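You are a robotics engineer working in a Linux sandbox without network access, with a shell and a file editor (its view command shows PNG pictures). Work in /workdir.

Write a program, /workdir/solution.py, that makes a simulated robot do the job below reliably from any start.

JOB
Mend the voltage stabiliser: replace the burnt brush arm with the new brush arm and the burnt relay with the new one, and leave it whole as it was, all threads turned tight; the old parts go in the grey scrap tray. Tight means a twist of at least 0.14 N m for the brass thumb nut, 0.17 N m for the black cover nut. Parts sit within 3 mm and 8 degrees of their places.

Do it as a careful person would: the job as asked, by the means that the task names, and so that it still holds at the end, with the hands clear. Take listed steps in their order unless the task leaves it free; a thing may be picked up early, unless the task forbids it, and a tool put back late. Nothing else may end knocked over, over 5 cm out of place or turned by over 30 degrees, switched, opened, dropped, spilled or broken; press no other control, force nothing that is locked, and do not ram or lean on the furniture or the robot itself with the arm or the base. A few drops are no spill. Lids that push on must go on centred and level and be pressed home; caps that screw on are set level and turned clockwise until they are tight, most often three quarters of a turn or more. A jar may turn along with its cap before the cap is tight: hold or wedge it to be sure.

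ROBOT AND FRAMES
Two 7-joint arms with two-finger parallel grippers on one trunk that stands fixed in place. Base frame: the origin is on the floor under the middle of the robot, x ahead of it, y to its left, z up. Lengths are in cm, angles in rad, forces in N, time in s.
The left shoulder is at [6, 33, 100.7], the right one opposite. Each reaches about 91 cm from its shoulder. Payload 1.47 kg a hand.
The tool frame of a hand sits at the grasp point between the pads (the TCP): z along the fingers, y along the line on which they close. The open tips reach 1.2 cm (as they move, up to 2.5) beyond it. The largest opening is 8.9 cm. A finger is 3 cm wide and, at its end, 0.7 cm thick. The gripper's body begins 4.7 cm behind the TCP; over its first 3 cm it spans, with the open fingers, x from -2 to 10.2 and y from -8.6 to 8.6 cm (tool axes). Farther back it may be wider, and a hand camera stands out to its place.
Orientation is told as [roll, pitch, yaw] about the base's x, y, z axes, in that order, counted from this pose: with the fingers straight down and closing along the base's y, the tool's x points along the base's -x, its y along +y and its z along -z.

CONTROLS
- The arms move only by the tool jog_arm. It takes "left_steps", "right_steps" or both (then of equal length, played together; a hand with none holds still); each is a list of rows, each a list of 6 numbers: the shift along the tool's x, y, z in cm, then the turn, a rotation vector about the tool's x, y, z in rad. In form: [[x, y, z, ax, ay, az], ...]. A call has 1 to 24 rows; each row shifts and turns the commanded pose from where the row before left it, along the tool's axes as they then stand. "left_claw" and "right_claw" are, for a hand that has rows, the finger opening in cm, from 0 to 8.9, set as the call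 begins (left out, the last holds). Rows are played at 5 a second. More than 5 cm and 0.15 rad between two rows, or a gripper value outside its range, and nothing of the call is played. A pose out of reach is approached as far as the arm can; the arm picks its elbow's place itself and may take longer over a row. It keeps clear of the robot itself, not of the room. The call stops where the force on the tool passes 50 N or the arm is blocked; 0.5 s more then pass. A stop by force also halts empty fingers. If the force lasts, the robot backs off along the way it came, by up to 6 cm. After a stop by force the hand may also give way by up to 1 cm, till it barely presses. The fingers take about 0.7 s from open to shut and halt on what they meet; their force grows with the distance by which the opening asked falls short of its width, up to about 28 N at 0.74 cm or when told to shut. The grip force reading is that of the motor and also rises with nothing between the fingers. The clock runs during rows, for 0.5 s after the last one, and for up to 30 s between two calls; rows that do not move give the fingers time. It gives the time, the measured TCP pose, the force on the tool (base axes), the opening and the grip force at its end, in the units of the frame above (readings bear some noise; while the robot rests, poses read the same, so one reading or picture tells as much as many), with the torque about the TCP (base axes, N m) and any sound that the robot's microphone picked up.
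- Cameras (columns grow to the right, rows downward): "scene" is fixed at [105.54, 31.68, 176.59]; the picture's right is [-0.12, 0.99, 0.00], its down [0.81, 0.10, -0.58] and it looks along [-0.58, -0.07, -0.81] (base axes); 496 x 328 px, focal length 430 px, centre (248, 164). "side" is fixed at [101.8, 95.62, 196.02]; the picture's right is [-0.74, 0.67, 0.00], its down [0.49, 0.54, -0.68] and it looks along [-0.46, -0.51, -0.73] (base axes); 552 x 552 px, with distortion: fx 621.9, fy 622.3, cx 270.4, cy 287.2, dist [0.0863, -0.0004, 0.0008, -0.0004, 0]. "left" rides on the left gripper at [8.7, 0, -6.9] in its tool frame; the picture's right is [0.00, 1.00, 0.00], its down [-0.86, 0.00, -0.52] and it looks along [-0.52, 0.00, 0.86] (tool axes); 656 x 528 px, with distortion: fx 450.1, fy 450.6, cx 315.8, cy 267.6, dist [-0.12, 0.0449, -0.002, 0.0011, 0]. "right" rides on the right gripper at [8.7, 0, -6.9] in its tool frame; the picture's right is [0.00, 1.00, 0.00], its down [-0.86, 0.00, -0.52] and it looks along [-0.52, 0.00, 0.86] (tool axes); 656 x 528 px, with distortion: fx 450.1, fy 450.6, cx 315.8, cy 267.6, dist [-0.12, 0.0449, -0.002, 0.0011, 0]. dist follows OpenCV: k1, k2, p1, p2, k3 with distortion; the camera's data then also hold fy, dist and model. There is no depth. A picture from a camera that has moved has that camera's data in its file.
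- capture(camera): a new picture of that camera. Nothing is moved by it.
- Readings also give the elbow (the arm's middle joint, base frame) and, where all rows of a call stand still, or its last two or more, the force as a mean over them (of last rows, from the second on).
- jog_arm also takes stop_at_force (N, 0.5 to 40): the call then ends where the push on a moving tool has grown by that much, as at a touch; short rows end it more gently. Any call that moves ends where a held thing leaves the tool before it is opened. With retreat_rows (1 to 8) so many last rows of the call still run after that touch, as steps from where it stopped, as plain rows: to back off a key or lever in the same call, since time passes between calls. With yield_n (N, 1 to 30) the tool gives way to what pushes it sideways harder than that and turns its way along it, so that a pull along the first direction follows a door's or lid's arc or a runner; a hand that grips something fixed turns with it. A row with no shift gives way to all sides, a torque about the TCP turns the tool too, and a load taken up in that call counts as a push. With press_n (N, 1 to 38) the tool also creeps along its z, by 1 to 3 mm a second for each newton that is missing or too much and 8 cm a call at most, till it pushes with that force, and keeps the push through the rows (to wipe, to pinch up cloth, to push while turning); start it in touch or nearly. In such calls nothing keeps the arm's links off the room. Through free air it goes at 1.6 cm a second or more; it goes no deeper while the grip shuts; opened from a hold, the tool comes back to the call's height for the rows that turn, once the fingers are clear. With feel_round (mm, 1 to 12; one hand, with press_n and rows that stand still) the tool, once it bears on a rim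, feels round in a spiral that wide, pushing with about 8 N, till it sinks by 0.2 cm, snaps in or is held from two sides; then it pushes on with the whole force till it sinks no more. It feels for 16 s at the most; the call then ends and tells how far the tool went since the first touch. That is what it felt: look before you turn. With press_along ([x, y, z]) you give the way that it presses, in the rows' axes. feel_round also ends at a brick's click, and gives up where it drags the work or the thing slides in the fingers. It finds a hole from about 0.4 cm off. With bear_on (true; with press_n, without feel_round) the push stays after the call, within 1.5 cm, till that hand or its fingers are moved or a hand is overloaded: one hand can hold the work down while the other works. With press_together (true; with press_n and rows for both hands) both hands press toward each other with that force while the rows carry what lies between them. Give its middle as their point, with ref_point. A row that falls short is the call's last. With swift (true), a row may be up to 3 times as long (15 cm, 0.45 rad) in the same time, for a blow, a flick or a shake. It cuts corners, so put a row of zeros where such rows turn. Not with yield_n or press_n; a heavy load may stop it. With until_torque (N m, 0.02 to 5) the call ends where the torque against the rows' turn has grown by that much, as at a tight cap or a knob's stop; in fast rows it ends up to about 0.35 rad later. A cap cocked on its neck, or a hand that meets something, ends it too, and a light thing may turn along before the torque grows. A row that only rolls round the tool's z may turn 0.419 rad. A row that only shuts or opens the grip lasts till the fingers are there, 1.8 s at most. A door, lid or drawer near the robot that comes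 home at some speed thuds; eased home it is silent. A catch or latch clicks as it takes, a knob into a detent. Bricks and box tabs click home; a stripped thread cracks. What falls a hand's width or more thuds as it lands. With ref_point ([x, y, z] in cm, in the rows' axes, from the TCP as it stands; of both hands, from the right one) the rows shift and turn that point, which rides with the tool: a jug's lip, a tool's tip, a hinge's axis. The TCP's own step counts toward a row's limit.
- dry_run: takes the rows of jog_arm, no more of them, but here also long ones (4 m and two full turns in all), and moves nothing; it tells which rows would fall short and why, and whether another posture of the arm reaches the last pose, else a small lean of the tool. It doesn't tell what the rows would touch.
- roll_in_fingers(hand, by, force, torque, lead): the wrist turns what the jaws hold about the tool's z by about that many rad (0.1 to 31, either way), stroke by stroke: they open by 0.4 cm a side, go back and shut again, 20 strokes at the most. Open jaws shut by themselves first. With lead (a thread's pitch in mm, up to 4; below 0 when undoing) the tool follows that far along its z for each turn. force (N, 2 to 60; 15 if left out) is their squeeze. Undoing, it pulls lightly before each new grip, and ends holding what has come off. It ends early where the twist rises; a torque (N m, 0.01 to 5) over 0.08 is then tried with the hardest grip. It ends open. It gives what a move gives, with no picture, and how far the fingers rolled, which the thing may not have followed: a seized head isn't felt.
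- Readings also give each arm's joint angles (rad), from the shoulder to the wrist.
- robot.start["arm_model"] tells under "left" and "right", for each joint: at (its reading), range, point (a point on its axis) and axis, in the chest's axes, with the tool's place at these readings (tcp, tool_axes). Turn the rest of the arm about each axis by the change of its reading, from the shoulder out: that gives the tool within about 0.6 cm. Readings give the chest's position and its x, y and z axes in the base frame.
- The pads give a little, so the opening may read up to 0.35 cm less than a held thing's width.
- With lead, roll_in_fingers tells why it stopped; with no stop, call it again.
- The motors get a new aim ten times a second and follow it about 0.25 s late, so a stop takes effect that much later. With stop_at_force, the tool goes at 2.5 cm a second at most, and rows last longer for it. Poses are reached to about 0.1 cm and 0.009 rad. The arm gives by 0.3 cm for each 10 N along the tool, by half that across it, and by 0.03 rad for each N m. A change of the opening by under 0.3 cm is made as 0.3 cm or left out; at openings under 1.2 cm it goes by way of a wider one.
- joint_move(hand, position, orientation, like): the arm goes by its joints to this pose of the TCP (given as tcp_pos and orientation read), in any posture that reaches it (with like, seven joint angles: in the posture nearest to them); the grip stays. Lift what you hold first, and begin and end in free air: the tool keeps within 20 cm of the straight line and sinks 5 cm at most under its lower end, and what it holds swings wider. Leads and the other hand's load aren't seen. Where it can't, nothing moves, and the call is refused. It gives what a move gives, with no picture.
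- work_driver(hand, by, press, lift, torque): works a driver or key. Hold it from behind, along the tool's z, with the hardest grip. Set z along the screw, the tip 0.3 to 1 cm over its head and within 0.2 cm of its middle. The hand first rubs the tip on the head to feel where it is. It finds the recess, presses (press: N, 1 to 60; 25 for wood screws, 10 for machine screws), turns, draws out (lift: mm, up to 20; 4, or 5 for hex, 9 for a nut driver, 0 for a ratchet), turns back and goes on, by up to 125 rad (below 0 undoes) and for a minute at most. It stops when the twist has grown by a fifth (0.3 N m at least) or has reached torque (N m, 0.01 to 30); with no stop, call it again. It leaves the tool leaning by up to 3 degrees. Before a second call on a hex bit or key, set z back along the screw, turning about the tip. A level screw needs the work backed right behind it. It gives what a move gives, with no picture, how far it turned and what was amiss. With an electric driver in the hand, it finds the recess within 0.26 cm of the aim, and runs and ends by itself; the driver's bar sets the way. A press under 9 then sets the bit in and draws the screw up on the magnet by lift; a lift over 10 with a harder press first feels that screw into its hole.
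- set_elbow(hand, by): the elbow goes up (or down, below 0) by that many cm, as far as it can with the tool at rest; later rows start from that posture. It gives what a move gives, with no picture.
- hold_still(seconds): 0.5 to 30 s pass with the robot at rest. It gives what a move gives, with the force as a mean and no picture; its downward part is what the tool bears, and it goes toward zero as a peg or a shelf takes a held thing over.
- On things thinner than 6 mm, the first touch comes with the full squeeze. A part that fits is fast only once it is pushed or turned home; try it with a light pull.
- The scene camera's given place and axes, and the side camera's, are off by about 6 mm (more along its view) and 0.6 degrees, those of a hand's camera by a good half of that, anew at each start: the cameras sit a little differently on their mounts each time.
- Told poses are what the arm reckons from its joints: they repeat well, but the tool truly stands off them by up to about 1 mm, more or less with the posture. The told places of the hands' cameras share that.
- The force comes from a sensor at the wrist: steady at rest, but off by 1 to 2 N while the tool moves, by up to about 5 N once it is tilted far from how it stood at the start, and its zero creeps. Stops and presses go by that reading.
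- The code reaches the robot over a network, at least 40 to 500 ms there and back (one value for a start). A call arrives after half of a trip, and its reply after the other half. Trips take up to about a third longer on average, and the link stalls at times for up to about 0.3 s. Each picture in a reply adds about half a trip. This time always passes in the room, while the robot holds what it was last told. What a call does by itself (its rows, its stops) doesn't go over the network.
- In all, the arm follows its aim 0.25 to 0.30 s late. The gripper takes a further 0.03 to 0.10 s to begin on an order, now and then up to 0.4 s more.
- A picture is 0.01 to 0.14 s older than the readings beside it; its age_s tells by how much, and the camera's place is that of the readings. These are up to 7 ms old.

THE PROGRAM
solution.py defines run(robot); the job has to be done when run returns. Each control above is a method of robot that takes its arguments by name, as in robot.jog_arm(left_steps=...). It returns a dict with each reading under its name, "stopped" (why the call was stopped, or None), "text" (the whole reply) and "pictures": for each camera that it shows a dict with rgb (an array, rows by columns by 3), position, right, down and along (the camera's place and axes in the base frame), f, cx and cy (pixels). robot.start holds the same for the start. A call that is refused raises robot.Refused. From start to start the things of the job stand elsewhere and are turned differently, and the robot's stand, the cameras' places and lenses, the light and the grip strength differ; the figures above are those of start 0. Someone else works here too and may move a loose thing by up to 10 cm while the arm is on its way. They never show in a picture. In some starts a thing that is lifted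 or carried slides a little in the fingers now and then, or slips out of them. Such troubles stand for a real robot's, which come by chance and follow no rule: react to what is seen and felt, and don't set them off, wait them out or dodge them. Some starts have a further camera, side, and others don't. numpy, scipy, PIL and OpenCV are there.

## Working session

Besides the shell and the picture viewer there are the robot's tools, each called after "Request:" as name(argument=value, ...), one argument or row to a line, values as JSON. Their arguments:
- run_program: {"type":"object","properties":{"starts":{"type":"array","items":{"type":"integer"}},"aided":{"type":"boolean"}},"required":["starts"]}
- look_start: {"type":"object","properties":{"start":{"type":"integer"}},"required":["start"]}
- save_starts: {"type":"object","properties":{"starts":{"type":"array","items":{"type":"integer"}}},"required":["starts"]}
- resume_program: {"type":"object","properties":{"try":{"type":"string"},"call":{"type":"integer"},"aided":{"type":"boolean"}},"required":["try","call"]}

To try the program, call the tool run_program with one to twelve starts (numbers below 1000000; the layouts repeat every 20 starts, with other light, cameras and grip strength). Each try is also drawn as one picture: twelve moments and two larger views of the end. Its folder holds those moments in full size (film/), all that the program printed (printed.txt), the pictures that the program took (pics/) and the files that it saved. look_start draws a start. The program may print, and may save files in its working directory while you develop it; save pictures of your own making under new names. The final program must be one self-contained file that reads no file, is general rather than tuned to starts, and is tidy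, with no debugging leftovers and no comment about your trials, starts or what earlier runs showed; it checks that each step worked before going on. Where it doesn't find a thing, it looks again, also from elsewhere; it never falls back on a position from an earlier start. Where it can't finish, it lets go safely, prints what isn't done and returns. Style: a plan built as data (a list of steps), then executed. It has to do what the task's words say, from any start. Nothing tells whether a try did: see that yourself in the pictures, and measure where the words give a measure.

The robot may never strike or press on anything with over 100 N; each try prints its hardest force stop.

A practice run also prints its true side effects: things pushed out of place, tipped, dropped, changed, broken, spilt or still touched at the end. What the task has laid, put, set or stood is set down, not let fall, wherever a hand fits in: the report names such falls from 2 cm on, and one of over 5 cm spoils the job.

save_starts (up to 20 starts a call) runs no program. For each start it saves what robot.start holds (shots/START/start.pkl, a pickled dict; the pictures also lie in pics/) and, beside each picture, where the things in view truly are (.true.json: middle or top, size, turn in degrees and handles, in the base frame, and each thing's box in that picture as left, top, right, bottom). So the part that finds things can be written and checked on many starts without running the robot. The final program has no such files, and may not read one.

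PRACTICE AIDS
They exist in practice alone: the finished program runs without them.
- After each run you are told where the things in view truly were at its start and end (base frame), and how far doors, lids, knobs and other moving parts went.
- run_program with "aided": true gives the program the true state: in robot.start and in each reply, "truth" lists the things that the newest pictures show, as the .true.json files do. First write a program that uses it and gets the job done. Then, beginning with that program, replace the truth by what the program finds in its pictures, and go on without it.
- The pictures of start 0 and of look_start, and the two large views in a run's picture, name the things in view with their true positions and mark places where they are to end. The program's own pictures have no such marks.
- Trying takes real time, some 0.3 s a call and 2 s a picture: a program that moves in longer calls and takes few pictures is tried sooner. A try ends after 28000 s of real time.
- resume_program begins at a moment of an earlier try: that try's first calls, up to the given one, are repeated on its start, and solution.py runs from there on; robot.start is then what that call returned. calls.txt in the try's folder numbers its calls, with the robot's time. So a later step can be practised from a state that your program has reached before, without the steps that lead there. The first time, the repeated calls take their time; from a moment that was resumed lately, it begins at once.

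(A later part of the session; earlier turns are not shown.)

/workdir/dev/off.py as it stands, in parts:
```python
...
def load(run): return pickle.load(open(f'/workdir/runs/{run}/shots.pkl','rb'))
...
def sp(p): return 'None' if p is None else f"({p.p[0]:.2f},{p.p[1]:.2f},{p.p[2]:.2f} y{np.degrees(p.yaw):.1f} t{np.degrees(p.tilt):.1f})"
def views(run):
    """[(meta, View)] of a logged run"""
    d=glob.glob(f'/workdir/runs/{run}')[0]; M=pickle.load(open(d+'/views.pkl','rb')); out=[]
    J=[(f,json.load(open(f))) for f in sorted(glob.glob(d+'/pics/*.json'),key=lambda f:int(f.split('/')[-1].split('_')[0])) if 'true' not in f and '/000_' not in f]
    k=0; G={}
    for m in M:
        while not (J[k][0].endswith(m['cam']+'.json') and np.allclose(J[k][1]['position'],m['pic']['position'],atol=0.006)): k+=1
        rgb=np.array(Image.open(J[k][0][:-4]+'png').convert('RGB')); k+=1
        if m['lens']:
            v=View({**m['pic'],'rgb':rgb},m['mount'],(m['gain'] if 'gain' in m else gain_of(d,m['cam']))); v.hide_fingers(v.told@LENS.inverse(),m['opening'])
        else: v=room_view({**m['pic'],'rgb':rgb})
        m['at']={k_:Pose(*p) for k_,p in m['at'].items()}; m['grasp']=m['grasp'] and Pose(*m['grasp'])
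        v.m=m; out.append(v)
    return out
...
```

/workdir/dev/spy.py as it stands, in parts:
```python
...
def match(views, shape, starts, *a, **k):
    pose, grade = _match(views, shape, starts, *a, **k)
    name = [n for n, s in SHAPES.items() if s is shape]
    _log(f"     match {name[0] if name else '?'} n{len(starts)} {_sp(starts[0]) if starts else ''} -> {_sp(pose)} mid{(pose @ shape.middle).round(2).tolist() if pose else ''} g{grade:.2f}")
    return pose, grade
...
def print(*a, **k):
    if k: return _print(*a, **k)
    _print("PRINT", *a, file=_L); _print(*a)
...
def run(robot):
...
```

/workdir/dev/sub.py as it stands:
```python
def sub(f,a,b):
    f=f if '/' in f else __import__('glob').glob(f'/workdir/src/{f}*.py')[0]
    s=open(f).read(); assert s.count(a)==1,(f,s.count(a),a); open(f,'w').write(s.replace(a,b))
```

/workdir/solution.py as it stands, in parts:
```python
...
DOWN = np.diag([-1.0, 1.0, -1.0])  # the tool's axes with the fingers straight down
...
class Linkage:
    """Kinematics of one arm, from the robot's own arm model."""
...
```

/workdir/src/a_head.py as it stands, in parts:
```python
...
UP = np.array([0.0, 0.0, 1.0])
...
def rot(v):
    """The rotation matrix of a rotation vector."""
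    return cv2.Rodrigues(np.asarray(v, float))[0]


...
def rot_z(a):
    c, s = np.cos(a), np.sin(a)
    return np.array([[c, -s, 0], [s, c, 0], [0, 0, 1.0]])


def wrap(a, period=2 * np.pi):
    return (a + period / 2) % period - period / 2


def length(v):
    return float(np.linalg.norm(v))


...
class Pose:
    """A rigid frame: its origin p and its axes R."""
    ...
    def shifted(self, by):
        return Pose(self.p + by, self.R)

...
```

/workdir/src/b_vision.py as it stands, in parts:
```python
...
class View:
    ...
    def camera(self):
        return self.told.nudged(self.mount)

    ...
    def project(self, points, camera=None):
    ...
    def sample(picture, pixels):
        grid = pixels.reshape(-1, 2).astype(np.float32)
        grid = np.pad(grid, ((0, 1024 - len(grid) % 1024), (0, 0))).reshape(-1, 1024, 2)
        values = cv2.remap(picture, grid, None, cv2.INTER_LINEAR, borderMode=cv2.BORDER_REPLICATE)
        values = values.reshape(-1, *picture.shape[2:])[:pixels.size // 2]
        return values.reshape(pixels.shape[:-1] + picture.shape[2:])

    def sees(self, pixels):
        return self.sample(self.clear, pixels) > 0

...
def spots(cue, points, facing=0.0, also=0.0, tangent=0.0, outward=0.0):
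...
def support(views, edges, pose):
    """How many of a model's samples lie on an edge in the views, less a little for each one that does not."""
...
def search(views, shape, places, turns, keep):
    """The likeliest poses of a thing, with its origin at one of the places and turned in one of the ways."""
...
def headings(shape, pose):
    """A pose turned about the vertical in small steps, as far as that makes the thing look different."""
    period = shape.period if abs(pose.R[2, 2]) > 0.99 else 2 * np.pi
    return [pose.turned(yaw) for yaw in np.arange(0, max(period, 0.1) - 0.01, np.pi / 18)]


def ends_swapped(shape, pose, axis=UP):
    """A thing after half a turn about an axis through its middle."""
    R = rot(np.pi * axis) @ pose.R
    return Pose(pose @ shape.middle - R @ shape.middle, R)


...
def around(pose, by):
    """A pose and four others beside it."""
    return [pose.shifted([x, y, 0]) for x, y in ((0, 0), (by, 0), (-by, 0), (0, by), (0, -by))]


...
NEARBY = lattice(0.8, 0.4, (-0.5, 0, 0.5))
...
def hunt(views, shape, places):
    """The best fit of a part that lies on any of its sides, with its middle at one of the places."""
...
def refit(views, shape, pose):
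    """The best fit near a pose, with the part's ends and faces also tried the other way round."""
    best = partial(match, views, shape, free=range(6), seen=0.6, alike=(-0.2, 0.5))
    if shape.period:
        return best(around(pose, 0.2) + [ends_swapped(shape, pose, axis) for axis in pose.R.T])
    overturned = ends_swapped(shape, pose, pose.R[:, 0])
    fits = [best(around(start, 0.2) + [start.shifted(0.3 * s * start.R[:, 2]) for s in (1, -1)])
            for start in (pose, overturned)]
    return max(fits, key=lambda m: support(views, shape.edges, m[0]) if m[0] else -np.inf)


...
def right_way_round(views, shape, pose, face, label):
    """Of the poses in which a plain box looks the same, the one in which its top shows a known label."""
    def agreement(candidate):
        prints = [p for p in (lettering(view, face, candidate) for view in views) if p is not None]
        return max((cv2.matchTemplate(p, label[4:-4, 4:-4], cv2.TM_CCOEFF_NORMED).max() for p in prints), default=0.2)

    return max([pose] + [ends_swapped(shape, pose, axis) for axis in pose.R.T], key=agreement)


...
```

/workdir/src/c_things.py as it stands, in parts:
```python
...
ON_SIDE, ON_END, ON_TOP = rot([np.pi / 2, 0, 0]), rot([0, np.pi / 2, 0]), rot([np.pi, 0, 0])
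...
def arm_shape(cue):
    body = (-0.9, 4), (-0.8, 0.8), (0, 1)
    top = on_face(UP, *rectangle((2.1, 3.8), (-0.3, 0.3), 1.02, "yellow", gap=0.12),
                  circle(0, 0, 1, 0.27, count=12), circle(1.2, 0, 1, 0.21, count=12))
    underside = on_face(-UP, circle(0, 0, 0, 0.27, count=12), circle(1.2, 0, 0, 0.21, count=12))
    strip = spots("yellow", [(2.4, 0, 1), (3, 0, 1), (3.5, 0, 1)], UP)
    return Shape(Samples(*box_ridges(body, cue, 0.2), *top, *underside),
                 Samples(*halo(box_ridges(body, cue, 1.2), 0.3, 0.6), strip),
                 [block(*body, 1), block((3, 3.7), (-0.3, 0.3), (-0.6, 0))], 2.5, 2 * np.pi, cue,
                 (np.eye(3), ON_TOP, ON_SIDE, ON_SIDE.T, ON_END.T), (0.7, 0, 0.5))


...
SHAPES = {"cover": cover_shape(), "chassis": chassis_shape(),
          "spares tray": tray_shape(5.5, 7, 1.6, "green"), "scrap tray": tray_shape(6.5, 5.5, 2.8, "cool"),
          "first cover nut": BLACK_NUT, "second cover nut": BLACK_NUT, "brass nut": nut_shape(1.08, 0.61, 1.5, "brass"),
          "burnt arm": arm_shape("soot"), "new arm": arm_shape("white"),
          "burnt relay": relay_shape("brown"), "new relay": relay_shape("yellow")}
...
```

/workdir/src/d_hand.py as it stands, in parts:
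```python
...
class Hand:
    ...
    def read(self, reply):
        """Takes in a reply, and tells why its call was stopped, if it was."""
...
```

```bash
cd /workdir; cat > dev/v4.py <<'E'
exec(open('/workdir/dev/off.py').read())
from multiprocessing import Pool
from collections import defaultdict
R=pickle.load(open('/tmp/armcases.pkl','rb'))
TN={'burnt arm':'burnt brush arm','new arm':'new brush arm'}
by=defaultdict(list); seen=set()
for r in R:
    k=(r[0],r[1],tuple(r[4]))
    if k not in seen: seen.add(k); by[r[0]].append(r)
def flips(shape,pose): return [pose]+[ends_swapped(shape,pose,a) for a in pose.R.T]
def ok(pose,t):
    if pose is None: return '-'
    good=abs(np.degrees(pose.tilt)-t[4])<15
    if t[4]<60 or t[4]>120: good&=abs(wrap(pose.yaw-np.radians(t[3])))<0.3
    return 'Y' if good else 'n'
def one(run):
    V={v.m['n']:v for v in views(run)}; out=[]
    for _,name,p,gr,ns,t,_ in by[run]:
        vs=[V[n] for n in ns if V[n].m['held']!=name and V[n].sees(V[n].project(p[None]))[0] and length(V[n].camera.p-p)<36]
        vs=[v for v in vs if any(x['name']==TN[name] and length(np.array(x['centre'])-t[:3])<0.3 for x in v.m['truth'] or [])] or vs[-1:]
        if not vs: continue
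        shape=SHAPES[name]
        pose,g=hunt(vs,shape,p+NEARBY)
        if pose is None: continue
        best=partial(match,vs,shape,free=range(6),seen=0.6,alike=(-0.2,0.5))
        fits=[best(around(s,0.2)) for s in flips(shape,pose)]
        sup=[support(vs,shape.edges,f[0]) if f[0] else -99 for f in fits]
        a=fits[int(np.argmax(sup))]; b=max(fits,key=lambda m:m[1])
        out.append(f"{run[:3]}_{run[9:]} {ns[-1]} {name:9} t{t[4]:.0f} v{len(vs)} d{length(vs[-1].camera.p-p):.0f} hunt {ok(pose,t)} {g:.2f} grade {ok(b[0],t)} sup {ok(a[0],t)} {a[1]:.2f} | "+' '.join(f"{ok(f[0],t)}{f[1]:.2f}/{s:.0f}" for f,s in zip(fits,sup)))
    return out
with Pool(4) as P: O=sum(P.map(one,list(by),1),[])
open('/tmp/v4.txt','w').write('\n'.join(O))
for k in ('hunt','grade','sup'): print(k,sum(f'{k} Y' in o for o in O),len(O))
print('\n'.join(o for o in O if 'hunt Y' not in o or 'sup Y' not in o or 'grade Y' not in o))
E
time python dev/v4.py
```

```text
Still running in the background as job /tmp/bash_jobs.1000/1f37ac5ab76a (pid 13005).
```

```bash
cd /workdir; grep -n "#658 \|#650 \|#657 " runs/045_start338/log.txt | cut -c1-700; cat dev/spy.py | head -80; grep -n "^65[678]\|^661" runs/045_start338/calls.txt | cut -c1-600
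```

```text
576:  #650 t1284.4 descend>travel  steps=20:[-1.39,2.38,5.21,0.6,0.21,-2.47] claw=6.0 -> l p[38.9,46.34,82.18] F[0.9,-1.4,0.0] Tz0.19 w5.96 q3,7=-0.45,0.101  
585:  #657 t1292.0 lift_out>feel  steps=4:[0.89,0,-0.8,0,0,0.0] stop_at_force=9 -> l p[38.94,46.37,80.02] F[0.7,-1.5,0.1] Tz0.19 w4.88 q3,7=-0.403,0.154  
587:  #658 t1297.7 descend>travel  steps=17:[18.13,2.6,5.12,0.34,-0.6,-1.95] -> l p[47.0,58.77,82.54] F[0.7,-0.9,0.0] Tz0.03 w4.88 q3,7=-1.304,3.061  left hand out of reach, approached as far as the arm can: row 12 (row 12: joint 7 at its end (1 is at the shoulder); short by 0.6 cm and 0.052 rad)


# ================= development wrapper
import pickle as _pk, base64 as _b64, sys as _sys, types as _types, time as _time, traceback as _tb
np.set_printoptions(precision=2, suppress=True, linewidth=200)
_mod = _types.ModuleType("solmod"); _sys.modules["solmod"] = _mod
for _c in (Pose, Linkage, Hand, Bench, Job, Samples, Grip, Shape, Relief):
    _c.__module__ = "solmod"; _c.__qualname__ = _c.__name__; setattr(_mod, _c.__name__, _c)
_L = open("log.txt", "w", buffering=1)
_S = dict(n=0, t=0, truth={}, job=None, views=[], cpu=_time.process_time())
def _sp(p): return "None" if p is None else f"({p.p[0]:.2f},{p.p[1]:.2f},{p.p[2]:.2f} y{np.degrees(p.yaw):.1f} t{np.degrees(p.tilt):.1f})"
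def _log(*a): _print(*a, file=_L)
class _Spy:
    def __init__(s, robot): s.r = robot; s.start = robot.start; s.Refused = robot.Refused
    def __getattr__(s, name):
        f = getattr(s.r, name)
        def call(**kw):
            cpu = _time.process_time() - _S["cpu"]
            if cpu > 1.5: _log(f"     cpu {cpu:.1f}")
            try: rep = f(**kw)
            except s.r.Refused as e:
                _log(f"  #{_S['n']} {name} REFUSED {e}"); raise
            _S["n"] += 1; _S["t"] = rep.get("time", _S["t"])
            h = kw.get("hand") or ("right" if "right_steps" in kw else "left")
            a = {k.replace(h + "_", ""): (f"{len(v)}:{np.round(np.sum(v, 0), 2).tolist()}".replace(" ", "").replace("0.0,", "0,").replace("-0,", "0,") if k.endswith("steps") else np.round(v, 2).tolist() if isinstance(v, (list, float)) else v) for k, v in kw.items() if k not in ("like", "orientation", "position", "hand")}
            out = ""
            if h + "_tcp_pos" in rep:
                g = lambda k: str(rep.get(h + "_" + k)).replace(" ", "")
                out = f"{h[0]} p{g('tcp_pos')} F{g('mean force') if h + '_mean force' in rep else g('contact_force')} Tz{rep[h + '_wrist_torque'][2]} w{g('width')} q3,7={rep[h + '_joint angles'][2]},{rep[h + '_joint angles'][6]}"
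            extra = " | ".join(l for l in rep.get("text", "").split("\n") if l and not l.startswith(("left_", "right_", "chest", "time", "left joints", "right joints"))) if name != "capture" else ""
            who = [fr.name for fr in _tb.extract_stack()[-7:-1] if fr.name not in ("_run_code", "_run_module_as_main", "_pr", "jog", "follow", "arrive", "call", "<listcomp>", "run", "attempt", "<module>")][-2:]
            _log(f"  #{_S['n']} t{_S['t']} {'>'.join(who)} {name if name != 'jog_arm' else ''} {' '.join(f'{k}={v}' for k, v in a.items())} -> {out} {'STOP' if rep.get('stopped') else ''} {extra[:260]}")
            if name == "capture":
                pic = rep["pictures"][kw["camera"]]; job = _S["job"]
                hand = getattr(job, kw["camera"], None)
                _S["views"].append(dict(n=_S["n"], cam=kw["camera"], pic={k: v for k, v in pic.items() if k != "rgb"}, opening=hand and hand.opening, gain=hand and hand.gain, mount=hand and hand.mount.copy(),
                    lens=hand and (LENS.p, LENS.R), at={k: (p.p, p.R) for k, p in job.at.items()}, held=job.held, grasp=job.grasp and (job.grasp.p, job.grasp.R), truth=rep.get("truth"), level=job.level, fitted=set(job.fitted)))
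                for t in rep.get("truth") or []:
                    if "centre" in t and t["name"].split()[-1] in ("nut", "arm", "relay", "cover", "stabiliser", "tray"):
                        key = t["name"]; val = (*t["centre"], t["yaw"], t["tilt"]); old = _S["truth"].setdefault(key, [])
                        if val not in old[-3:]: old.append(val); _log("       TRUE", key, *val)
            _S["cpu"] = _time.process_time()
            return rep
        return call
_match = match
def match(views, shape, starts, *a, **k):
    pose, grade = _match(views, shape, starts, *a, **k)
    name = [n for n, s in SHAPES.items() if s is shape]
    _log(f"     match {name[0] if name else '?'} n{len(starts)} {_sp(starts[0]) if starts else ''} -> {_sp(pose)} mid{(pose @ shape.middle).round(2).tolist() if pose else ''} g{grade:.2f}")
    return pose, grade
_check = Job.check_grasp
def _cg(self, view):
    old, seen = self.grasp, self.outline; now = seen and self.held_outline(view, seen); m = SHAPES[self.held].middle
    _check(self, view)
    _log("     GRASP", self.held, seen and (seen @ m - old @ m).round(2), now and (now @ m - seen @ m).round(2), now and np.degrees(rotvec(now.R @ seen.R.T)[1]).round(1), "CHANGED" if self.grasp is not old else "")
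Job.check_grasp = _cg
_proud = Job.proud
def _pr(self, name):
    v = _proud(self, name); _log("     PROUD", name, round(v, 2)); return v
Job.proud = _pr
_print = print
def print(*a, **k):
    if k: return _print(*a, **k)
    _print("PRINT", *a, file=_L); _print(*a)
def _hook(job, index, step):
    _S["job"] = job
    _log(f"STEP {index} {step} call {_S['n']} t{_S['t']} level {job.level:.2f} mount {np.round(job.left.mount, 4).tolist()}")
    r = job.robot
    job.robot = job.left.robot = job.right.robot = None
    open(f"ck{index:02d}_{_S['n']}.pkl", "wb").write(_pk.dumps((index, _S["n"], job)))
    job.robot = job.left.robot = job.right.robot = r
    _pk.dump(_S["views"], open("views.pkl", "wb"))
def _init(self, *a):
    Exception.__init__(self, *a)
    _log("TROUBLE", *a, "@", ">".join(fr.name for fr in _tb.extract_stack()[-7:-1])); _print(f"T#{_S['n']}", *a)
Trouble.__init__ = _init
def run(robot):
    spy = _Spy(robot); first = 0; step = ('extra',)
    if CHECKPOINT:
        first, _S["n"], job = _pk.loads(_b64.b64decode(CHECKPOINT))
656:656 1246.6 s jog_arm
657:657 1249.4 s jog_arm
658:658 1249.5 s capture
661:661 1257.3 s jog_arm
```

```bash
nproc; ps aux --sort=-%cpu | head -6 | cut -c1-150; cat /tmp/bash_jobs.1000/1f37ac5ab76a/std*
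```

```text
2
USER       PID %CPU %MEM    VSZ   RSS TTY      STAT START   TIME COMMAND
```

```bash
kill -- -$(cat /tmp/bash_jobs.1000/1f37ac5ab76a/pid); cd /workdir; python - <<'E'
s=open('dev/off.py').read()
s=s.replace("def views(run):","def views(run,only=None):").replace("        rgb=np.array(Image.open(J[k][0][:-4]+'png').convert('RGB')); k+=1\n","        k+=1\n        if only is not None and m['n'] not in only: continue\n        rgb=np.array(Image.open(J[k-1][0][:-4]+'png').convert('RGB'))\n")
open('dev/off.py','w').write(s)
s=open('dev/v4.py').read()
s=s.replace("V={v.m['n']:v for v in views(run)}","V={v.m['n']:v for v in views(run,{n for r in by[run] for n in r[4]})}").replace("Pool(4)","Pool(2)")
open('dev/v4.py','w').write(s)
E
export OMP_NUM_THREADS=1 OPENBLAS_NUM_THREADS=1; time python dev/v4.py
```

```text
hunt 118 156
grade 117 156
sup 148 156
031_120 333 burnt arm t35 v3 d21 hunt Y 0.88 grade n sup Y 0.88 | Y0.88/314 n0.89/245 n0.75/201 -0.00/-99
031_120 697 new arm   t180 v1 d31 hunt n 0.52 grade n sup n 0.00 | n0.52/32 n0.41/32 n0.00/35 n0.44/29
031_121 328 burnt arm t31 v3 d24 hunt Y 0.84 grade n sup Y 0.84 | Y0.84/307 n0.84/237 n0.67/196 -0.00/-99
031_121 496 new arm   t100 v3 d25 hunt Y 0.83 grade Y sup n 0.53 | Y0.83/240 n0.53/246 n0.51/223 Y0.80/231
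031_121 502 new arm   t100 v3 d21 hunt n 0.79 grade n sup Y 0.72 | n0.79/175 Y0.72/218 Y0.66/203 n0.76/172
031_121 524 new arm   t100 v3 d25 hunt Y 0.75 grade Y sup n 0.55 | Y0.77/213 n0.55/243 n0.53/233 Y0.75/215
031_121 530 new arm   t100 v3 d21 hunt Y 0.71 grade Y sup n 0.50 | Y0.71/223 n0.50/236 n0.47/225 Y0.61/192
031_121 614 new arm   t9 v3 d21 hunt n 0.90 grade n sup Y 0.82 | n0.90/237 Y0.82/274 -0.00/-99 n0.74/180
031_127 470 new arm   t1 v3 d21 hunt n 0.88 grade n sup Y 0.88 | n0.88/230 Y0.88/304 -0.00/-99 n0.73/189
031_132 605 burnt arm t97 v3 d31 hunt n 0.55 grade n sup n 0.55 | n0.55/145 Y0.42/86 Y0.24/104 n0.53/99
031_132 681 burnt arm t97 v3 d21 hunt n 0.23 grade n sup n 0.22 | n0.23/42 -0.00/-99 -0.00/-99 n0.22/47
031_132 771 burnt arm t97 v3 d30 hunt n 0.41 grade n sup n 0.41 | n0.41/116 Y0.29/66 Y0.30/85 n0.39/111
031_134 350 burnt arm t0 v3 d25 hunt n 0.88 grade n sup Y 0.88 | n0.88/245 Y0.88/319 -0.00/-99 n0.76/201
031_134 356 burnt arm t0 v3 d21 hunt n 0.83 grade n sup Y 0.83 | n0.83/236 Y0.83/310 -0.00/-99 n0.74/190
031_136 586 burnt arm t1 v3 d25 hunt n 0.93 grade n sup Y 0.93 | n0.93/248 Y0.93/324 -0.00/-99 n0.77/204
031_136 592 burnt arm t1 v3 d21 hunt n 0.91 grade n sup Y 0.90 | n0.91/246 Y0.90/320 -0.00/-99 n0.74/197
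031_136 701 new arm   t34 v3 d25 hunt n 0.46 grade Y sup Y 0.86 | n0.46/97 -0.00/-99 Y0.86/301 n0.70/229
031_136 707 new arm   t34 v3 d20 hunt n 0.36 grade n sup n 0.45 | n0.45/109 -0.00/-99 n0.25/61 n0.34/63
031_136 732 new arm   t9 v3 d30 hunt n 0.96 grade n sup Y 0.93 | n0.96/263 Y0.93/329 -0.00/-99 n0.78/209
031_136 738 new arm   t9 v3 d21 hunt n 0.93 grade n sup Y 0.90 | n0.93/255 Y0.90/312 -0.00/-99 n0.75/207
041_302 326 burnt arm t9 v1 d23 hunt n 0.97 grade n sup Y 0.96 | n0.97/69 Y0.96/94 -0.00/-99 n0.76/54
041_305 355 burnt arm t9 v1 d24 hunt n 0.97 grade n sup Y 0.97 | n0.97/57 Y0.97/82 -0.00/-99 n0.73/45
041_307 359 new arm   t31 v3 d20 hunt n 0.88 grade Y sup Y 0.89 | n0.88/247 Y0.89/322 -0.00/-99 n0.67/199
041_307 388 new arm   t9 v3 d20 hunt n 0.94 grade n sup Y 0.94 | n0.94/241 Y0.94/310 -0.00/-99 n0.74/187
041_307 441 new arm   t9 v3 d20 hunt n 0.96 grade n sup Y 0.95 | n0.96/255 Y0.95/310 -0.00/-99 n0.77/207
041_312 321 burnt arm t9 v1 d23 hunt n 0.97 grade n sup Y 0.97 | n0.97/88 Y0.97/94 -0.00/-99 n0.76/72
041_314 323 burnt arm t9 v1 d23 hunt n 0.97 grade n sup Y 0.96 | n0.97/69 Y0.96/94 -0.00/-99 n0.77/73
041_315 321 burnt arm t9 v1 d23 hunt n 0.92 grade n sup Y 0.91 | n0.92/85 Y0.91/109 -0.00/-99 n0.74/49
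041_315 357 new arm   t1 v3 d25 hunt n 0.85 grade n sup Y 0.85 | n0.85/236 Y0.85/307 -0.00/-99 n0.72/197
042_314 329 burnt arm t9 v1 d23 hunt n 0.97 grade n sup Y 0.97 | n0.97/69 Y0.97/94 -0.00/-99 n0.77/74
042_316 360 burnt arm t1 v3 d21 hunt n 0.76 grade Y sup Y 0.75 | n0.75/212 Y0.75/287 -0.00/-99 n0.65/172
042_324 312 burnt arm t9 v1 d23 hunt n 0.96 grade n sup Y 0.95 | n0.96/57 Y0.95/81 -0.00/-99 n0.71/64
042_333 352 burnt arm t9 v1 d23 hunt n 0.93 grade n sup Y 0.93 | n0.94/87 Y0.93/111 -0.00/-99 n0.74/70
043_323 291 burnt arm t9 v1 d23 hunt n 0.97 grade n sup Y 0.97 | n0.97/79 Y0.97/104 -0.00/-99 n0.74/43
043_326 358 burnt arm t9 v1 d23 hunt n 0.97 grade n sup Y 0.96 | n0.97/78 Y0.96/103 -0.00/-99 n0.78/48
043_327 355 burnt arm t9 v1 d23 hunt n 0.97 grade n sup Y 0.96 | n0.97/69 Y0.96/94 -0.00/-99 n0.78/58
043_329 290 burnt arm t9 v1 d23 hunt Y 0.88 grade n sup Y 0.88 | Y0.88/90 n0.94/86 n0.75/51 -0.00/-99
043_331 321 burnt arm t9 v1 d23 hunt Y 0.93 grade n sup Y 0.93 | Y0.93/110 n0.93/85 n0.74/70 -0.00/-99
043_339 379 burnt arm t9 v1 d23 hunt n 0.93 grade n sup Y 0.92 | n0.93/88 Y0.92/94 -0.00/-99 n0.76/53
045_338 282 burnt arm t9 v3 d21 hunt n 0.82 grade n sup Y 0.79 | n0.82/238 Y0.79/312 -0.00/-99 n0.69/187
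045_338 368 new arm   t9 v3 d30 hunt n 0.78 grade n sup Y 0.71 | n0.78/206 Y0.71/240 -0.00/-99 n0.72/166
045_338 374 new arm   t9 v3 d21 hunt n 0.88 grade n sup Y 0.77 | n0.88/232 Y0.77/304 -0.00/-99 n0.70/178
045_338 438 new arm   t9 v3 d21 hunt n 0.80 grade n sup Y 0.49 | n0.80/203 Y0.49/226 -0.00/-99 n0.67/149
045_338 573 new arm   t9 v3 d30 hunt n 0.85 grade n sup Y 0.81 | n0.85/238 Y0.81/269 -0.00/-99 n0.71/191
045_338 579 new arm   t9 v3 d21 hunt n 0.78 grade n sup Y 0.75 | n0.78/201 Y0.75/240 -0.00/-99 n0.64/151
real	2m13.782s
user	3m45.248s
sys	0m1.598s
```

```bash
cd /workdir; cp -r src old/src_045; cat dev/sub.py; python - <<'E'
exec(open('/workdir/dev/sub.py').read())
sub('c_things','''    strip = spots("yellow", [(2.4, 0, 1), (3, 0, 1), (3.5, 0, 1)], UP)
''','''    strip = [spots(look, [(x, 0, z) for x in (2.4, 3, 3.5)], face)
             for look, z, face in (("yellow", 1, UP), ("-yellow", 0, -UP))]
''')
sub('c_things','0.3, 0.6), strip),','0.3, 0.6), *strip),')
s=open('dev/v4.py').read()
s=s.replace("b=max(fits,key=lambda m:m[1])","b=max(fits,key=lambda m:m[1]); c=fits[int(np.argmax([max(s,0)*f[1] for f,s in zip(fits,sup)]))]").replace(" sup {ok(a[0],t)}"," prod {ok(c[0],t)} sup {ok(a[0],t)}").replace("('hunt','grade','sup')","('hunt','grade','sup','prod')").replace("or 'grade Y' not in o","or 'grade Y' not in o or 'prod Y' not in o")
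open('dev/v4.py','w').write(s)
E
export OMP_NUM_THREADS=1 OPENBLAS_NUM_THREADS=1; cp /tmp/v4.txt /tmp/v4_before.txt; time python dev/v4.py
```

```text
def sub(f,a,b):
    f=f if '/' in f else __import__('glob').glob(f'/workdir/src/{f}*.py')[0]
    s=open(f).read(); assert s.count(a)==1,(f,s.count(a),a); open(f,'w').write(s.replace(a,b))
hunt 145 156
grade 146 156
sup 149 156
prod 150 156
031_120 697 new arm   t180 v1 d31 hunt n 0.61 grade n prod n sup n 0.50 | n0.65/38 n0.50/38 -0.00/-99 n0.58/35
031_121 496 new arm   t100 v3 d25 hunt Y 0.86 grade Y prod Y sup n 0.54 | Y0.86/240 n0.54/245 n0.52/223 Y0.83/231
031_121 502 new arm   t100 v3 d21 hunt n 0.79 grade n prod Y sup Y 0.78 | n0.79/176 Y0.78/218 Y0.73/203 n0.76/173
031_121 524 new arm   t100 v3 d25 hunt Y 0.75 grade Y prod Y sup n 0.50 | Y0.77/213 n0.50/243 n0.53/233 Y0.75/215
031_121 530 new arm   t100 v3 d21 hunt Y 0.78 grade Y prod Y sup n 0.42 | Y0.78/222 n0.42/237 n0.47/224 Y0.67/193
031_121 614 new arm   t9 v3 d21 hunt n 0.90 grade n prod Y sup Y 0.82 | n0.90/237 Y0.82/274 -0.00/-99 n0.74/180
031_132 605 burnt arm t97 v3 d31 hunt n 0.55 grade n prod n sup n 0.55 | n0.55/145 Y0.42/86 Y0.26/104 n0.53/99
031_132 681 burnt arm t97 v3 d21 hunt n 0.27 grade n prod n sup n 0.26 | n0.27/39 -0.00/-99 -0.00/-99 n0.26/48
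031_132 771 burnt arm t97 v3 d30 hunt n 0.43 grade n prod n sup Y 0.34 | n0.42/116 Y0.32/66 Y0.34/118 n0.39/99
031_136 701 new arm   t34 v3 d25 hunt n 0.46 grade Y prod Y sup Y 0.86 | n0.46/97 -0.00/-99 Y0.86/301 n0.17/74
031_136 707 new arm   t34 v3 d20 hunt n 0.36 grade n prod n sup n 0.45 | n0.45/109 -0.00/-99 n0.25/61 n0.18/31
045_338 368 new arm   t9 v3 d30 hunt n 0.72 grade n prod Y sup Y 0.71 | n0.73/166 -0.00/-99 Y0.71/240 n0.48/206
045_338 374 new arm   t9 v3 d21 hunt n 0.88 grade n prod Y sup Y 0.76 | n0.88/232 Y0.76/303 -0.00/-99 n0.70/177
045_338 438 new arm   t9 v3 d21 hunt n 0.80 grade n prod n sup Y 0.49 | n0.80/203 Y0.49/226 -0.00/-99 n0.67/149
real	2m19.145s
user	4m0.644s
sys	0m1.248s
```

```bash
cd /workdir; cat > dev/v5.py <<'E'
exec(open('/workdir/dev/v4.py').read().split('def one(run)')[0])
def one(run):
    V={v.m['n']:v for v in views(run,{n for r in by[run] for n in r[4]})}; out=[]
    for _,name,p,gr,ns,t,_ in by[run]:
        if 40<t[4]<170: continue
        vs=[V[n] for n in ns if V[n].m['held']!=name and V[n].sees(V[n].project(p[None]))[0] and length(V[n].camera.p-p)<36]
        vs=[v for v in vs if any(x['name']==TN[name] and length(np.array(x['centre'])-t[:3])<0.3 for x in v.m['truth'] or [])] or vs[-1:]
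        shape=SHAPES[name]
        if not vs or t[4] in range(20,40): continue
        R=rot_z(np.radians(t[3]))@(ON_TOP if t[4]>170 else rot([0,-np.radians(t[4]),0]))
        pose,g=match(vs,shape,around(Pose(p-R@shape.middle,R),0.2),range(6),alike=(-2,-1))
        if g<0.6: continue
        for v in vs:
            px=v.project(pose@[(x,0,0 if t[4]>170 else 1) for x in (2.4,3,3.5)])
            if not v.sees(px).all(): continue
            c=v.sample(cv2.GaussianBlur(v.rgb,(0,0),0.8),px); y=(c[:,1]-c[:,2])/(c.sum(1)+40)
            out.append((name,t[4]>170,float(np.median(y)),float(np.median(c.sum(1))),run))
    return out
with Pool(2) as P: O=sum(P.map(one,list(by),1),[])
for n in TN:
    for u in (False,True):
        y=np.array([o[2] for o in O if o[0]==n and o[1]==u]); print(n,'under' if u else 'top',len(y),np.percentile(y,[0,5,10,25,50,90,100]))
print(sorted((round(o[2],3),int(o[3]),o[0],o[4]) for o in O if not o[1])[:14])
E
export OMP_NUM_THREADS=1 OPENBLAS_NUM_THREADS=1; time python dev/v5.py
```

```text
burnt arm top 86 [0.129 0.162 0.166 0.172 0.179 0.193 0.198]
burnt arm under 12 [-0.015 -0.015 -0.014 -0.013 -0.011 -0.005 -0.005]
new arm top 99 [0.    0.012 0.062 0.155 0.172 0.184 0.198]
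new arm under 40 [-0.042 -0.041 -0.037 -0.033 -0.025 -0.017 -0.005]
[(0.0, 604, 'new arm', '031_start136'), (0.0, 649, 'new arm', '031_start121'), (0.0, 728, 'new arm', '045_start338'), (0.0, 729, 'new arm', '045_start338'), (0.0, 729, 'new arm', '045_start338'), (0.014, 719, 'new arm', '045_start338'), (0.047, 617, 'new arm', '041_start307'), (0.049, 574, 'new arm', '031_start136'), (0.054, 689, 'new arm', '045_start338'), (0.055, 613, 'new arm', '031_start121'), (0.064, 607, 'new arm', '031_start121'), (0.093, 591, 'new arm', '031_start121'), (0.105, 656, 'new arm', '045_start338'), (0.111, 652, 'new arm', '045_start338')]
real	0m15.418s
user	0m25.332s
sys	0m1.222s
```

```bash
cd /workdir; python - <<'E'
exec(open('/workdir/dev/sub.py').read())
sub('c_things','(("yellow", 1, UP), ("-yellow", 0, -UP))','(("brass", 1, UP), ("-brass", 0, -UP))')
E
export OMP_NUM_THREADS=1 OPENBLAS_NUM_THREADS=1; time python dev/v4.py
```

```text
hunt 148 156
grade 149 156
sup 148 156
prod 151 156
031_120 697 new arm   t180 v1 d31 hunt n 0.61 grade n prod n sup n 0.50 | n0.65/38 n0.50/38 -0.00/-99 n0.58/35
031_121 496 new arm   t100 v3 d25 hunt Y 0.86 grade Y prod Y sup n 0.54 | Y0.86/240 n0.54/245 n0.52/223 Y0.83/231
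031_121 502 new arm   t100 v3 d21 hunt n 0.79 grade n prod Y sup Y 0.78 | n0.79/176 Y0.78/218 Y0.73/203 n0.76/173
031_121 524 new arm   t100 v3 d25 hunt Y 0.75 grade Y prod Y sup n 0.50 | Y0.77/213 n0.50/243 n0.53/233 Y0.75/215
031_121 530 new arm   t100 v3 d21 hunt Y 0.78 grade Y prod Y sup n 0.42 | Y0.78/222 n0.42/237 n0.47/224 Y0.67/193
031_132 605 burnt arm t97 v3 d31 hunt n 0.55 grade n prod n sup n 0.55 | n0.55/145 Y0.42/86 Y0.26/104 n0.53/99
031_132 681 burnt arm t97 v3 d21 hunt n 0.27 grade n prod n sup n 0.26 | n0.27/39 -0.00/-99 -0.00/-99 n0.26/48
031_132 771 burnt arm t97 v3 d30 hunt n 0.43 grade n prod n sup Y 0.34 | n0.42/116 Y0.32/66 Y0.34/118 n0.39/99
031_136 701 new arm   t34 v3 d25 hunt n 0.46 grade Y prod Y sup Y 0.86 | n0.46/97 -0.00/-99 Y0.86/301 n0.17/74
031_136 707 new arm   t34 v3 d20 hunt n 0.36 grade n prod n sup n 0.45 | n0.45/109 n0.03/64 n0.25/61 n0.18/31
039_165 442 new arm   t180 v3 d31 hunt Y 0.97 grade Y prod Y sup n 0.00 | Y0.97/263 n0.00/270 n0.34/203 n0.77/195
045_338 368 new arm   t9 v3 d30 hunt n 0.72 grade n prod Y sup Y 0.71 | n0.73/166 -0.00/-99 Y0.71/240 n0.32/206
real	2m28.599s
user	4m10.218s
sys	0m2.643s
```

```bash
cd /workdir; python - <<'E'
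exec(open('/workdir/dev/sub.py').read())
sub('b_vision','''def match(views, shape, starts,''','''def flips(shape, pose):
    """A pose, and the three others in which a box fills the same space."""
    return [pose] + [ends_swapped(shape, pose, axis) for axis in pose.R.T]


def match(views, shape, starts,''')
sub('b_vision','''        return best(around(pose, 0.2) + [ends_swapped(shape, pose, axis) for axis in pose.R.T])
''','''        fits = [best(around(start, 0.2)) for start in flips(shape, pose)]
        return max(fits, key=lambda m: m[1] * max(support(views, shape.edges, m[0]), 1) if m[0] else -np.inf)
''')
sub('b_vision','''    overturned = ends_swapped(shape, pose, pose.R[:, 0])
    fits = [best(around(start, 0.2) + [start.shifted(0.3 * s * start.R[:, 2]) for s in (1, -1)])
            for start in (pose, overturned)]
''','''    fits = [best(around(start, 0.2) + [start.shifted(0.3 * s * start.R[:, 2]) for s in (1, -1)])
            for start in flips(shape, pose)[:2]]
''')
sub('b_vision','max([pose] + [ends_swapped(shape, pose, axis) for axis in pose.R.T], key=agreement)','max(flips(shape, pose), key=agreement)')
E
cat > dev/v6.py <<'E'
# relays and covers: the old and the new refit on the logged close looks
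exec(open('/workdir/dev/off.py').read())
import re
from multiprocessing import Pool
def one(f):
    run=f.split('/')[-2]; caps=[]; cases=[]; out=[]; prev=''
    for l in open(f):
        m=re.match(r'\s+match (burnt relay|new relay|cover) n8 \((.*?),(.*?),(.*?) y(.*?) t(.*?)\) .* mid\[(.*)\] g([\d.]+)',l)
        if m and 'capture' in prev+l or (m and 'TRUE' in prev): cases.append((m.group(1),np.array(eval(m.group(7))),caps[-3:]))
        if 'capture' in l: caps.append(int(l.split()[0][1:]))
        prev=l
    if not cases: return []
    try: V={v.m['n']:v for v in views(run,{n for c in cases for n in c[2]})}
    except Exception as e: return []
    for name,p,ns in cases[:6]:
        if any(n not in V for n in ns): continue
        vs=[V[n] for n in ns]; shape=SHAPES[name]
        starts=[]
        for R in shape.rests:
            turns=[Pose(-q.R@shape.middle,q.R) for q in headings(shape,Pose(0*UP,R))]
            starts+=search(vs,shape,p+NEARBY,turns,max(20//len(shape.rests),2))
        pose,_=match(vs,shape,starts,range(6),max(shape.size/6,0.45),0.6,alike=(-0.2,0.5))
        if not pose: continue
        a=match(vs,shape,around(pose,0.2)+flips(shape,pose)[1:],free=range(6),seen=0.6,alike=(-0.2,0.5)); t=time.process_time()
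        b=refit(vs,shape,pose); t=time.process_time()-t
        d=length(a[0]@shape.middle-b[0]@shape.middle); ang=np.degrees(np.arccos(np.abs(np.diag(a[0].R.T@b[0].R)).min().clip(0,1)))
        out.append(f"{name:11} {run[:3]}_{run[9:]} {ns[-1]} old {a[1]:.2f} t{np.degrees(a[0].tilt):.0f} new {b[1]:.2f} t{np.degrees(b[0].tilt):.0f} d{d:.2f} a{ang:.0f} cpu{t:.1f}")
    return out
with Pool(2) as P: R=sum(P.map(one,sorted(glob.glob('/workdir/runs/03[1-9]*/log.txt')+glob.glob('/workdir/runs/04*/log.txt')),1),[])
print('\n'.join(sorted(R)))
E
export OMP_NUM_THREADS=1 OPENBLAS_NUM_THREADS=1; time python dev/v6.py
```

```text
burnt relay 031_120 419 old 0.13 t85 new 0.13 t85 d0.00 a0 cpu0.7
burnt relay 031_120 432 old 0.30 t100 new 0.30 t100 d0.00 a0 cpu0.6
burnt relay 031_120 445 old 0.18 t95 new 0.18 t95 d0.00 a0 cpu0.6
burnt relay 031_120 458 old 0.21 t84 new 0.20 t85 d0.27 a12 cpu0.6
burnt relay 031_120 484 old 0.25 t84 new 0.25 t97 d0.00 a0 cpu0.6
burnt relay 031_121 419 old 0.14 t8 new 0.12 t176 d0.27 a8 cpu0.7
burnt relay 031_121 432 old 0.11 t95 new 0.12 t95 d0.54 a4 cpu0.7
burnt relay 031_121 445 old 0.22 t89 new 0.22 t89 d0.00 a0 cpu0.6
burnt relay 031_121 458 old 0.17 t11 new 0.17 t11 d0.00 a0 cpu0.6
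burnt relay 031_132 893 old 0.72 t91 new 0.72 t91 d0.00 a0 cpu0.6
burnt relay 031_134 437 old 0.83 t91 new 0.83 t91 d0.00 a0 cpu0.5
burnt relay 034_176 505 old 0.70 t89 new 0.70 t89 d0.00 a0 cpu0.7
burnt relay 039_165 586 old 0.82 t90 new 0.82 t90 d0.00 a0 cpu0.6
burnt relay 041_301 483 old 0.71 t89 new 0.71 t89 d0.00 a0 cpu0.6
burnt relay 041_314 521 old 0.76 t0 new 0.76 t0 d0.00 a0 cpu0.6
burnt relay 041_314 534 old 0.70 t1 new 0.70 t1 d0.00 a0 cpu0.6
burnt relay 041_315 515 old 0.25 t4 new 0.25 t4 d0.00 a0 cpu0.6
burnt relay 041_315 528 old 0.27 t177 new 0.27 t177 d0.02 a0 cpu0.6
burnt relay 041_315 541 old 0.13 t98 new 0.13 t98 d0.00 a0 cpu0.6
burnt relay 041_315 554 old 0.24 t102 new 0.24 t102 d0.00 a0 cpu0.6
burnt relay 041_315 567 old 0.09 t6 new 0.09 t6 d0.00 a0 cpu0.6
burnt relay 041_316 553 old 0.12 t8 new 0.12 t8 d0.00 a0 cpu0.6
burnt relay 042_320 527 old 0.63 t89 new 0.63 t89 d0.00 a0 cpu0.6
burnt relay 042_324 494 old 0.72 t90 new 0.72 t90 d0.00 a0 cpu0.6
burnt relay 042_331 489 old 0.35 t90 new 0.35 t90 d0.00 a0 cpu0.5
burnt relay 042_331 529 old 0.11 t3 new 0.11 t3 d0.00 a0 cpu0.5
burnt relay 042_331 558 old 0.20 t88 new 0.18 t91 d0.30 a7 cpu0.5
burnt relay 042_331 578 old 0.41 t90 new 0.41 t90 d0.00 a0 cpu0.6
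burnt relay 042_331 619 old 0.13 t6 new 0.13 t6 d0.00 a0 cpu0.6
burnt relay 043_323 602 old 0.68 t88 new 0.73 t88 d0.04 a1 cpu0.5
burnt relay 043_329 449 old 0.52 t88 new 0.52 t88 d0.00 a0 cpu0.5
burnt relay 043_331 479 old 0.78 t89 new 0.78 t89 d0.00 a0 cpu0.6
cover       031_134 211 old 0.98 t0 new 0.98 t0 d0.00 a0 cpu0.7
cover       034_170 211 old 0.97 t0 new 0.97 t0 d0.00 a0 cpu0.8
cover       034_172 237 old 0.96 t0 new 0.96 t0 d0.00 a0 cpu0.7
cover       034_174 217 old 0.97 t0 new 0.97 t0 d0.00 a0 cpu0.8
cover       034_174 583 old 0.91 t31 new 0.91 t31 d0.00 a0 cpu0.8
cover       034_174 596 old 0.17 t46 new 0.17 t46 d0.00 a0 cpu0.8
cover       034_174 609 old 0.80 t31 new 0.80 t31 d0.00 a0 cpu0.7
cover       034_174 624 old 0.29 t27 new 0.29 t27 d0.00 a0 cpu0.7
cover       034_174 637 old 0.26 t26 new 0.27 t25 d0.17 a0 cpu0.8
cover       037_174 579 old 0.99 t0 new 0.99 t0 d0.00 a0 cpu0.7
cover       037_174 636 old 0.95 t0 new 0.95 t0 d0.00 a0 cpu0.8
cover       037_174 689 old 0.97 t0 new 0.97 t0 d0.00 a0 cpu0.8
cover       037_174 747 old 0.85 t31 new 0.85 t31 d0.00 a0 cpu0.7
cover       037_174 799 old 0.97 t0 new 0.97 t0 d0.00 a0 cpu0.8
cover       037_174 852 old 0.92 t31 new 0.92 t31 d0.00 a0 cpu0.8
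cover       041_301 208 old 0.97 t0 new 0.97 t0 d0.00 a0 cpu0.8
cover       041_303 649 old 0.98 t0 new 0.98 t0 d0.00 a0 cpu0.7
cover       041_305 212 old 0.98 t0 new 0.98 t0 d0.00 a0 cpu0.7
cover       041_305 605 old 0.98 t0 new 0.98 t0 d0.00 a0 cpu0.7
cover       041_307 209 old 0.97 t0 new 0.97 t0 d0.00 a0 cpu0.7
cover       041_315 211 old 0.98 t0 new 0.98 t0 d0.00 a0 cpu0.7
cover       042_320 218 old 0.91 t0 new 0.91 t0 d0.00 a0 cpu0.7
cover       042_333 240 old 0.76 t31 new 0.76 t31 d0.00 a0 cpu0.7
cover       042_333 612 old 0.99 t0 new 0.99 t0 d0.00 a0 cpu0.7
cover       043_310 599 old 0.98 t0 new 0.98 t0 d0.00 a0 cpu0.6
cover       043_329 554 old 0.98 t0 new 0.98 t0 d0.00 a0 cpu0.6
cover       043_337 708 old 0.98 t0 new 0.98 t0 d0.00 a0 cpu0.6
new relay   031_123 573 old 0.53 t7 new 0.53 t7 d0.00 a0 cpu0.6
new relay   031_123 603 old 0.92 t180 new 0.92 t180 d0.00 a0 cpu0.6
new relay   031_127 689 old 0.73 t89 new 0.73 t89 d0.00 a0 cpu0.6
new relay   031_132 1138 old 0.68 t0 new 0.68 t180 d0.00 a0 cpu0.6
new relay   031_132 1256 old 0.77 t180 new 0.77 t180 d0.00 a0 cpu0.6
new relay   031_132 1287 old 0.77 t90 new 0.77 t90 d0.00 a0 cpu0.5
new relay   031_132 1314 old 0.73 t0 new 0.73 t180 d0.00 a0 cpu0.5
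new relay   031_134 837 old 0.80 t90 new 0.80 t90 d0.00 a0 cpu0.6
new relay   031_134 871 old 0.76 t0 new 0.76 t0 d0.00 a0 cpu0.6
new relay   032_144 520 old 0.97 t0 new 0.97 t0 d0.00 a0 cpu0.6
new relay   032_145 475 old 0.87 t180 new 0.87 t180 d0.00 a0 cpu0.6
new relay   032_145 503 old 0.85 t180 new 0.85 t180 d0.00 a0 cpu0.6
new relay   032_145 537 old 0.87 t90 new 0.87 t90 d0.00 a0 cpu0.6
new relay   032_145 568 old 0.87 t0 new 0.87 t0 d0.00 a0 cpu0.6
new relay   034_165 546 old 0.66 t170 new 0.66 t170 d0.00 a0 cpu0.6
new relay   039_165 642 old 0.29 t2 new 0.29 t2 d0.00 a0 cpu0.6
new relay   039_165 655 old 0.53 t88 new 0.53 t88 d0.00 a0 cpu0.6
new relay   039_165 689 old 0.77 t90 new 0.77 t90 d0.00 a0 cpu0.6
new relay   039_165 721 old 0.88 t180 new 0.88 t180 d0.00 a0 cpu0.6
new relay   041_301 543 old 0.75 t89 new 0.75 t91 d0.00 a0 cpu0.6
new relay   041_301 575 old 0.89 t180 new 0.89 t180 d0.00 a0 cpu0.6
new relay   042_324 552 old 0.95 t0 new 0.95 t180 d0.00 a0 cpu0.6
new relay   043_310 510 old 0.80 t179 new 0.80 t179 d0.00 a0 cpu0.6
new relay   043_331 564 old 0.89 t180 new 0.89 t180 d0.00 a0 cpu0.6
new relay   043_337 565 old 0.58 t89 new 0.58 t89 d0.00 a0 cpu0.5
new relay   043_337 596 old 0.70 t89 new 0.70 t89 d0.00 a0 cpu0.6
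new relay   043_337 626 old 0.85 t180 new 0.85 t180 d0.00 a0 cpu0.5
new relay   044_338 549 old 0.78 t180 new 0.78 t180 d0.00 a0 cpu0.5
real	1m36.700s
user	3m4.762s
sys	0m0.627s
```

```bash
cd /workdir; grep -n " 129[0-9]\.\| 130[0-2]\." runs/045_start338/calls.txt; cat dev/x13.py; sed -n 80,120p dev/spy.py; cat dev/build.py; ls runs/045_start338 | head -20
```

```text
677:677 1290.5 s jog_arm
678:678 1290.5 s capture
679:679 1292.0 s jog_arm
680:680 1297.7 s jog_arm
681:681 1298.9 s jog_arm
682:682 1300.8 s jog_arm
683:683 1302.5 s jog_arm

# resume after a drop: the named part is astray near a place
def before(job):
    for h in (job.left, job.right):
        try: h.read(job.robot.hold_still(seconds=0.5))
        except Trouble: pass
    job.fitted.discard(NAME); job.astray.add(NAME); job.at[NAME] = Pose(PLACE); job.left.claw(3)
        first, _S["n"], job = _pk.loads(_b64.b64decode(CHECKPOINT))
        job.robot = job.left.robot = job.right.robot = spy
        for o, d in ((job, dict(outline=None, doubts=0, hand=job.left, bumps=[])), (job.left, dict(aim=None, rest=np.zeros(3))), (job.right, dict(aim=None, rest=np.zeros(3)))): o.__dict__.update({**d, **o.__dict__})
        first = FIRST if FIRST is not None else first
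    else:
        job = Job(spy)
    try:
        _S['job'] = job
        if 'before' in globals(): before(job)
        for index, step in list(enumerate(PLAN))[first:LAST]:
            _hook(job, index, step)
            trouble = attempt(job, *step)
            if trouble:
                print("GAVE UP", index, step, trouble); attempt(job, "recover"); attempt(job, "withdraw"); break
        else:
            _hook(job, len(PLAN) if LAST is None else LAST, "end")
            if "extra" in globals(): extra(job)
    except Exception as e:
        _log(_tb.format_exc()); _print("FAILED", step, repr(e)[:200])
    _pk.dump(_S["views"], open("views.pkl", "wb"))
    spy.hold_still(seconds=0.5)
    _print("calls", _S["n"], "time", _S["t"])
import sys,glob,base64,argparse
a=argparse.ArgumentParser(); a.add_argument('--final',action='store_true'); a.add_argument('--ck'); a.add_argument('--first',type=int); a.add_argument('--last',type=int); a.add_argument('--extra'); a.add_argument('-v',action='store_true')
a=a.parse_args()
s=''.join(open(f).read() for f in sorted(glob.glob('/workdir/src/?_*.py')))
if not a.final:
    ck=''
    if a.ck:
        run,i=a.ck.split(':'); f=glob.glob(f'/workdir/runs/{run}*/ck{int(i):02d}_*.pkl')[0]; ck=base64.b64encode(open(f,'rb').read()).decode(); print(f)
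    s+=f'\nCHECKPOINT={ck!r}\nFIRST={a.first}\nLAST={a.last}\nVERBOSE={a.v}\n'+open('/workdir/dev/spy.py').read()
    if a.extra: s+=open(a.extra).read()
compile(s,'solution.py','exec')
open('/workdir/solution.py','w').write(s)
calls.txt
ck09_269.pkl
ck10_359.pkl
film
film.png
log.txt
pics
printed.txt
solution.py
views.pkl
```

```bash
cd /workdir; cat src/?_*.py > /tmp/base.py; cat /tmp/base.py > solution.py; cat >> solution.py <<'E'


def run(robot):
    class R:
        pass
    lk = Linkage(robot.start["arm_model"]["left"], np.array(robot.start["chest position"])) if "arm_model" in robot.start else None
    def show(tag, r):
        print(tag, r["left_tcp_pos"], r["left_orientation"], r["left_joint angles"], r["left_elbow"], r.get("stopped"), [l for l in r["text"].split("\n") if "reach" in l or "elbow" in l and not l.startswith(("left_", "right_"))])
    r = robot.hold_still(seconds=0.5); show("start", r)
    if lk: print(lk.limits.tolist())
    r = robot.set_elbow(hand="left", by=30); show("elbow", r)
    R0 = Rotation.from_euler("xyz", r["left_orientation"]).as_matrix() @ DOWN
    r = robot.jog_arm(left_steps=[list(1.0 * R0[2]) + [0, 0, 0]] * 18); show("up", r)
    try:
        r = robot.joint_move(hand="left", position=[46, 58, 102], orientation=[0, 0, 3.6]); show("swing", r)
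    except robot.Refused as e:
        print("refused", e)
E
```

```text
(no output)
```

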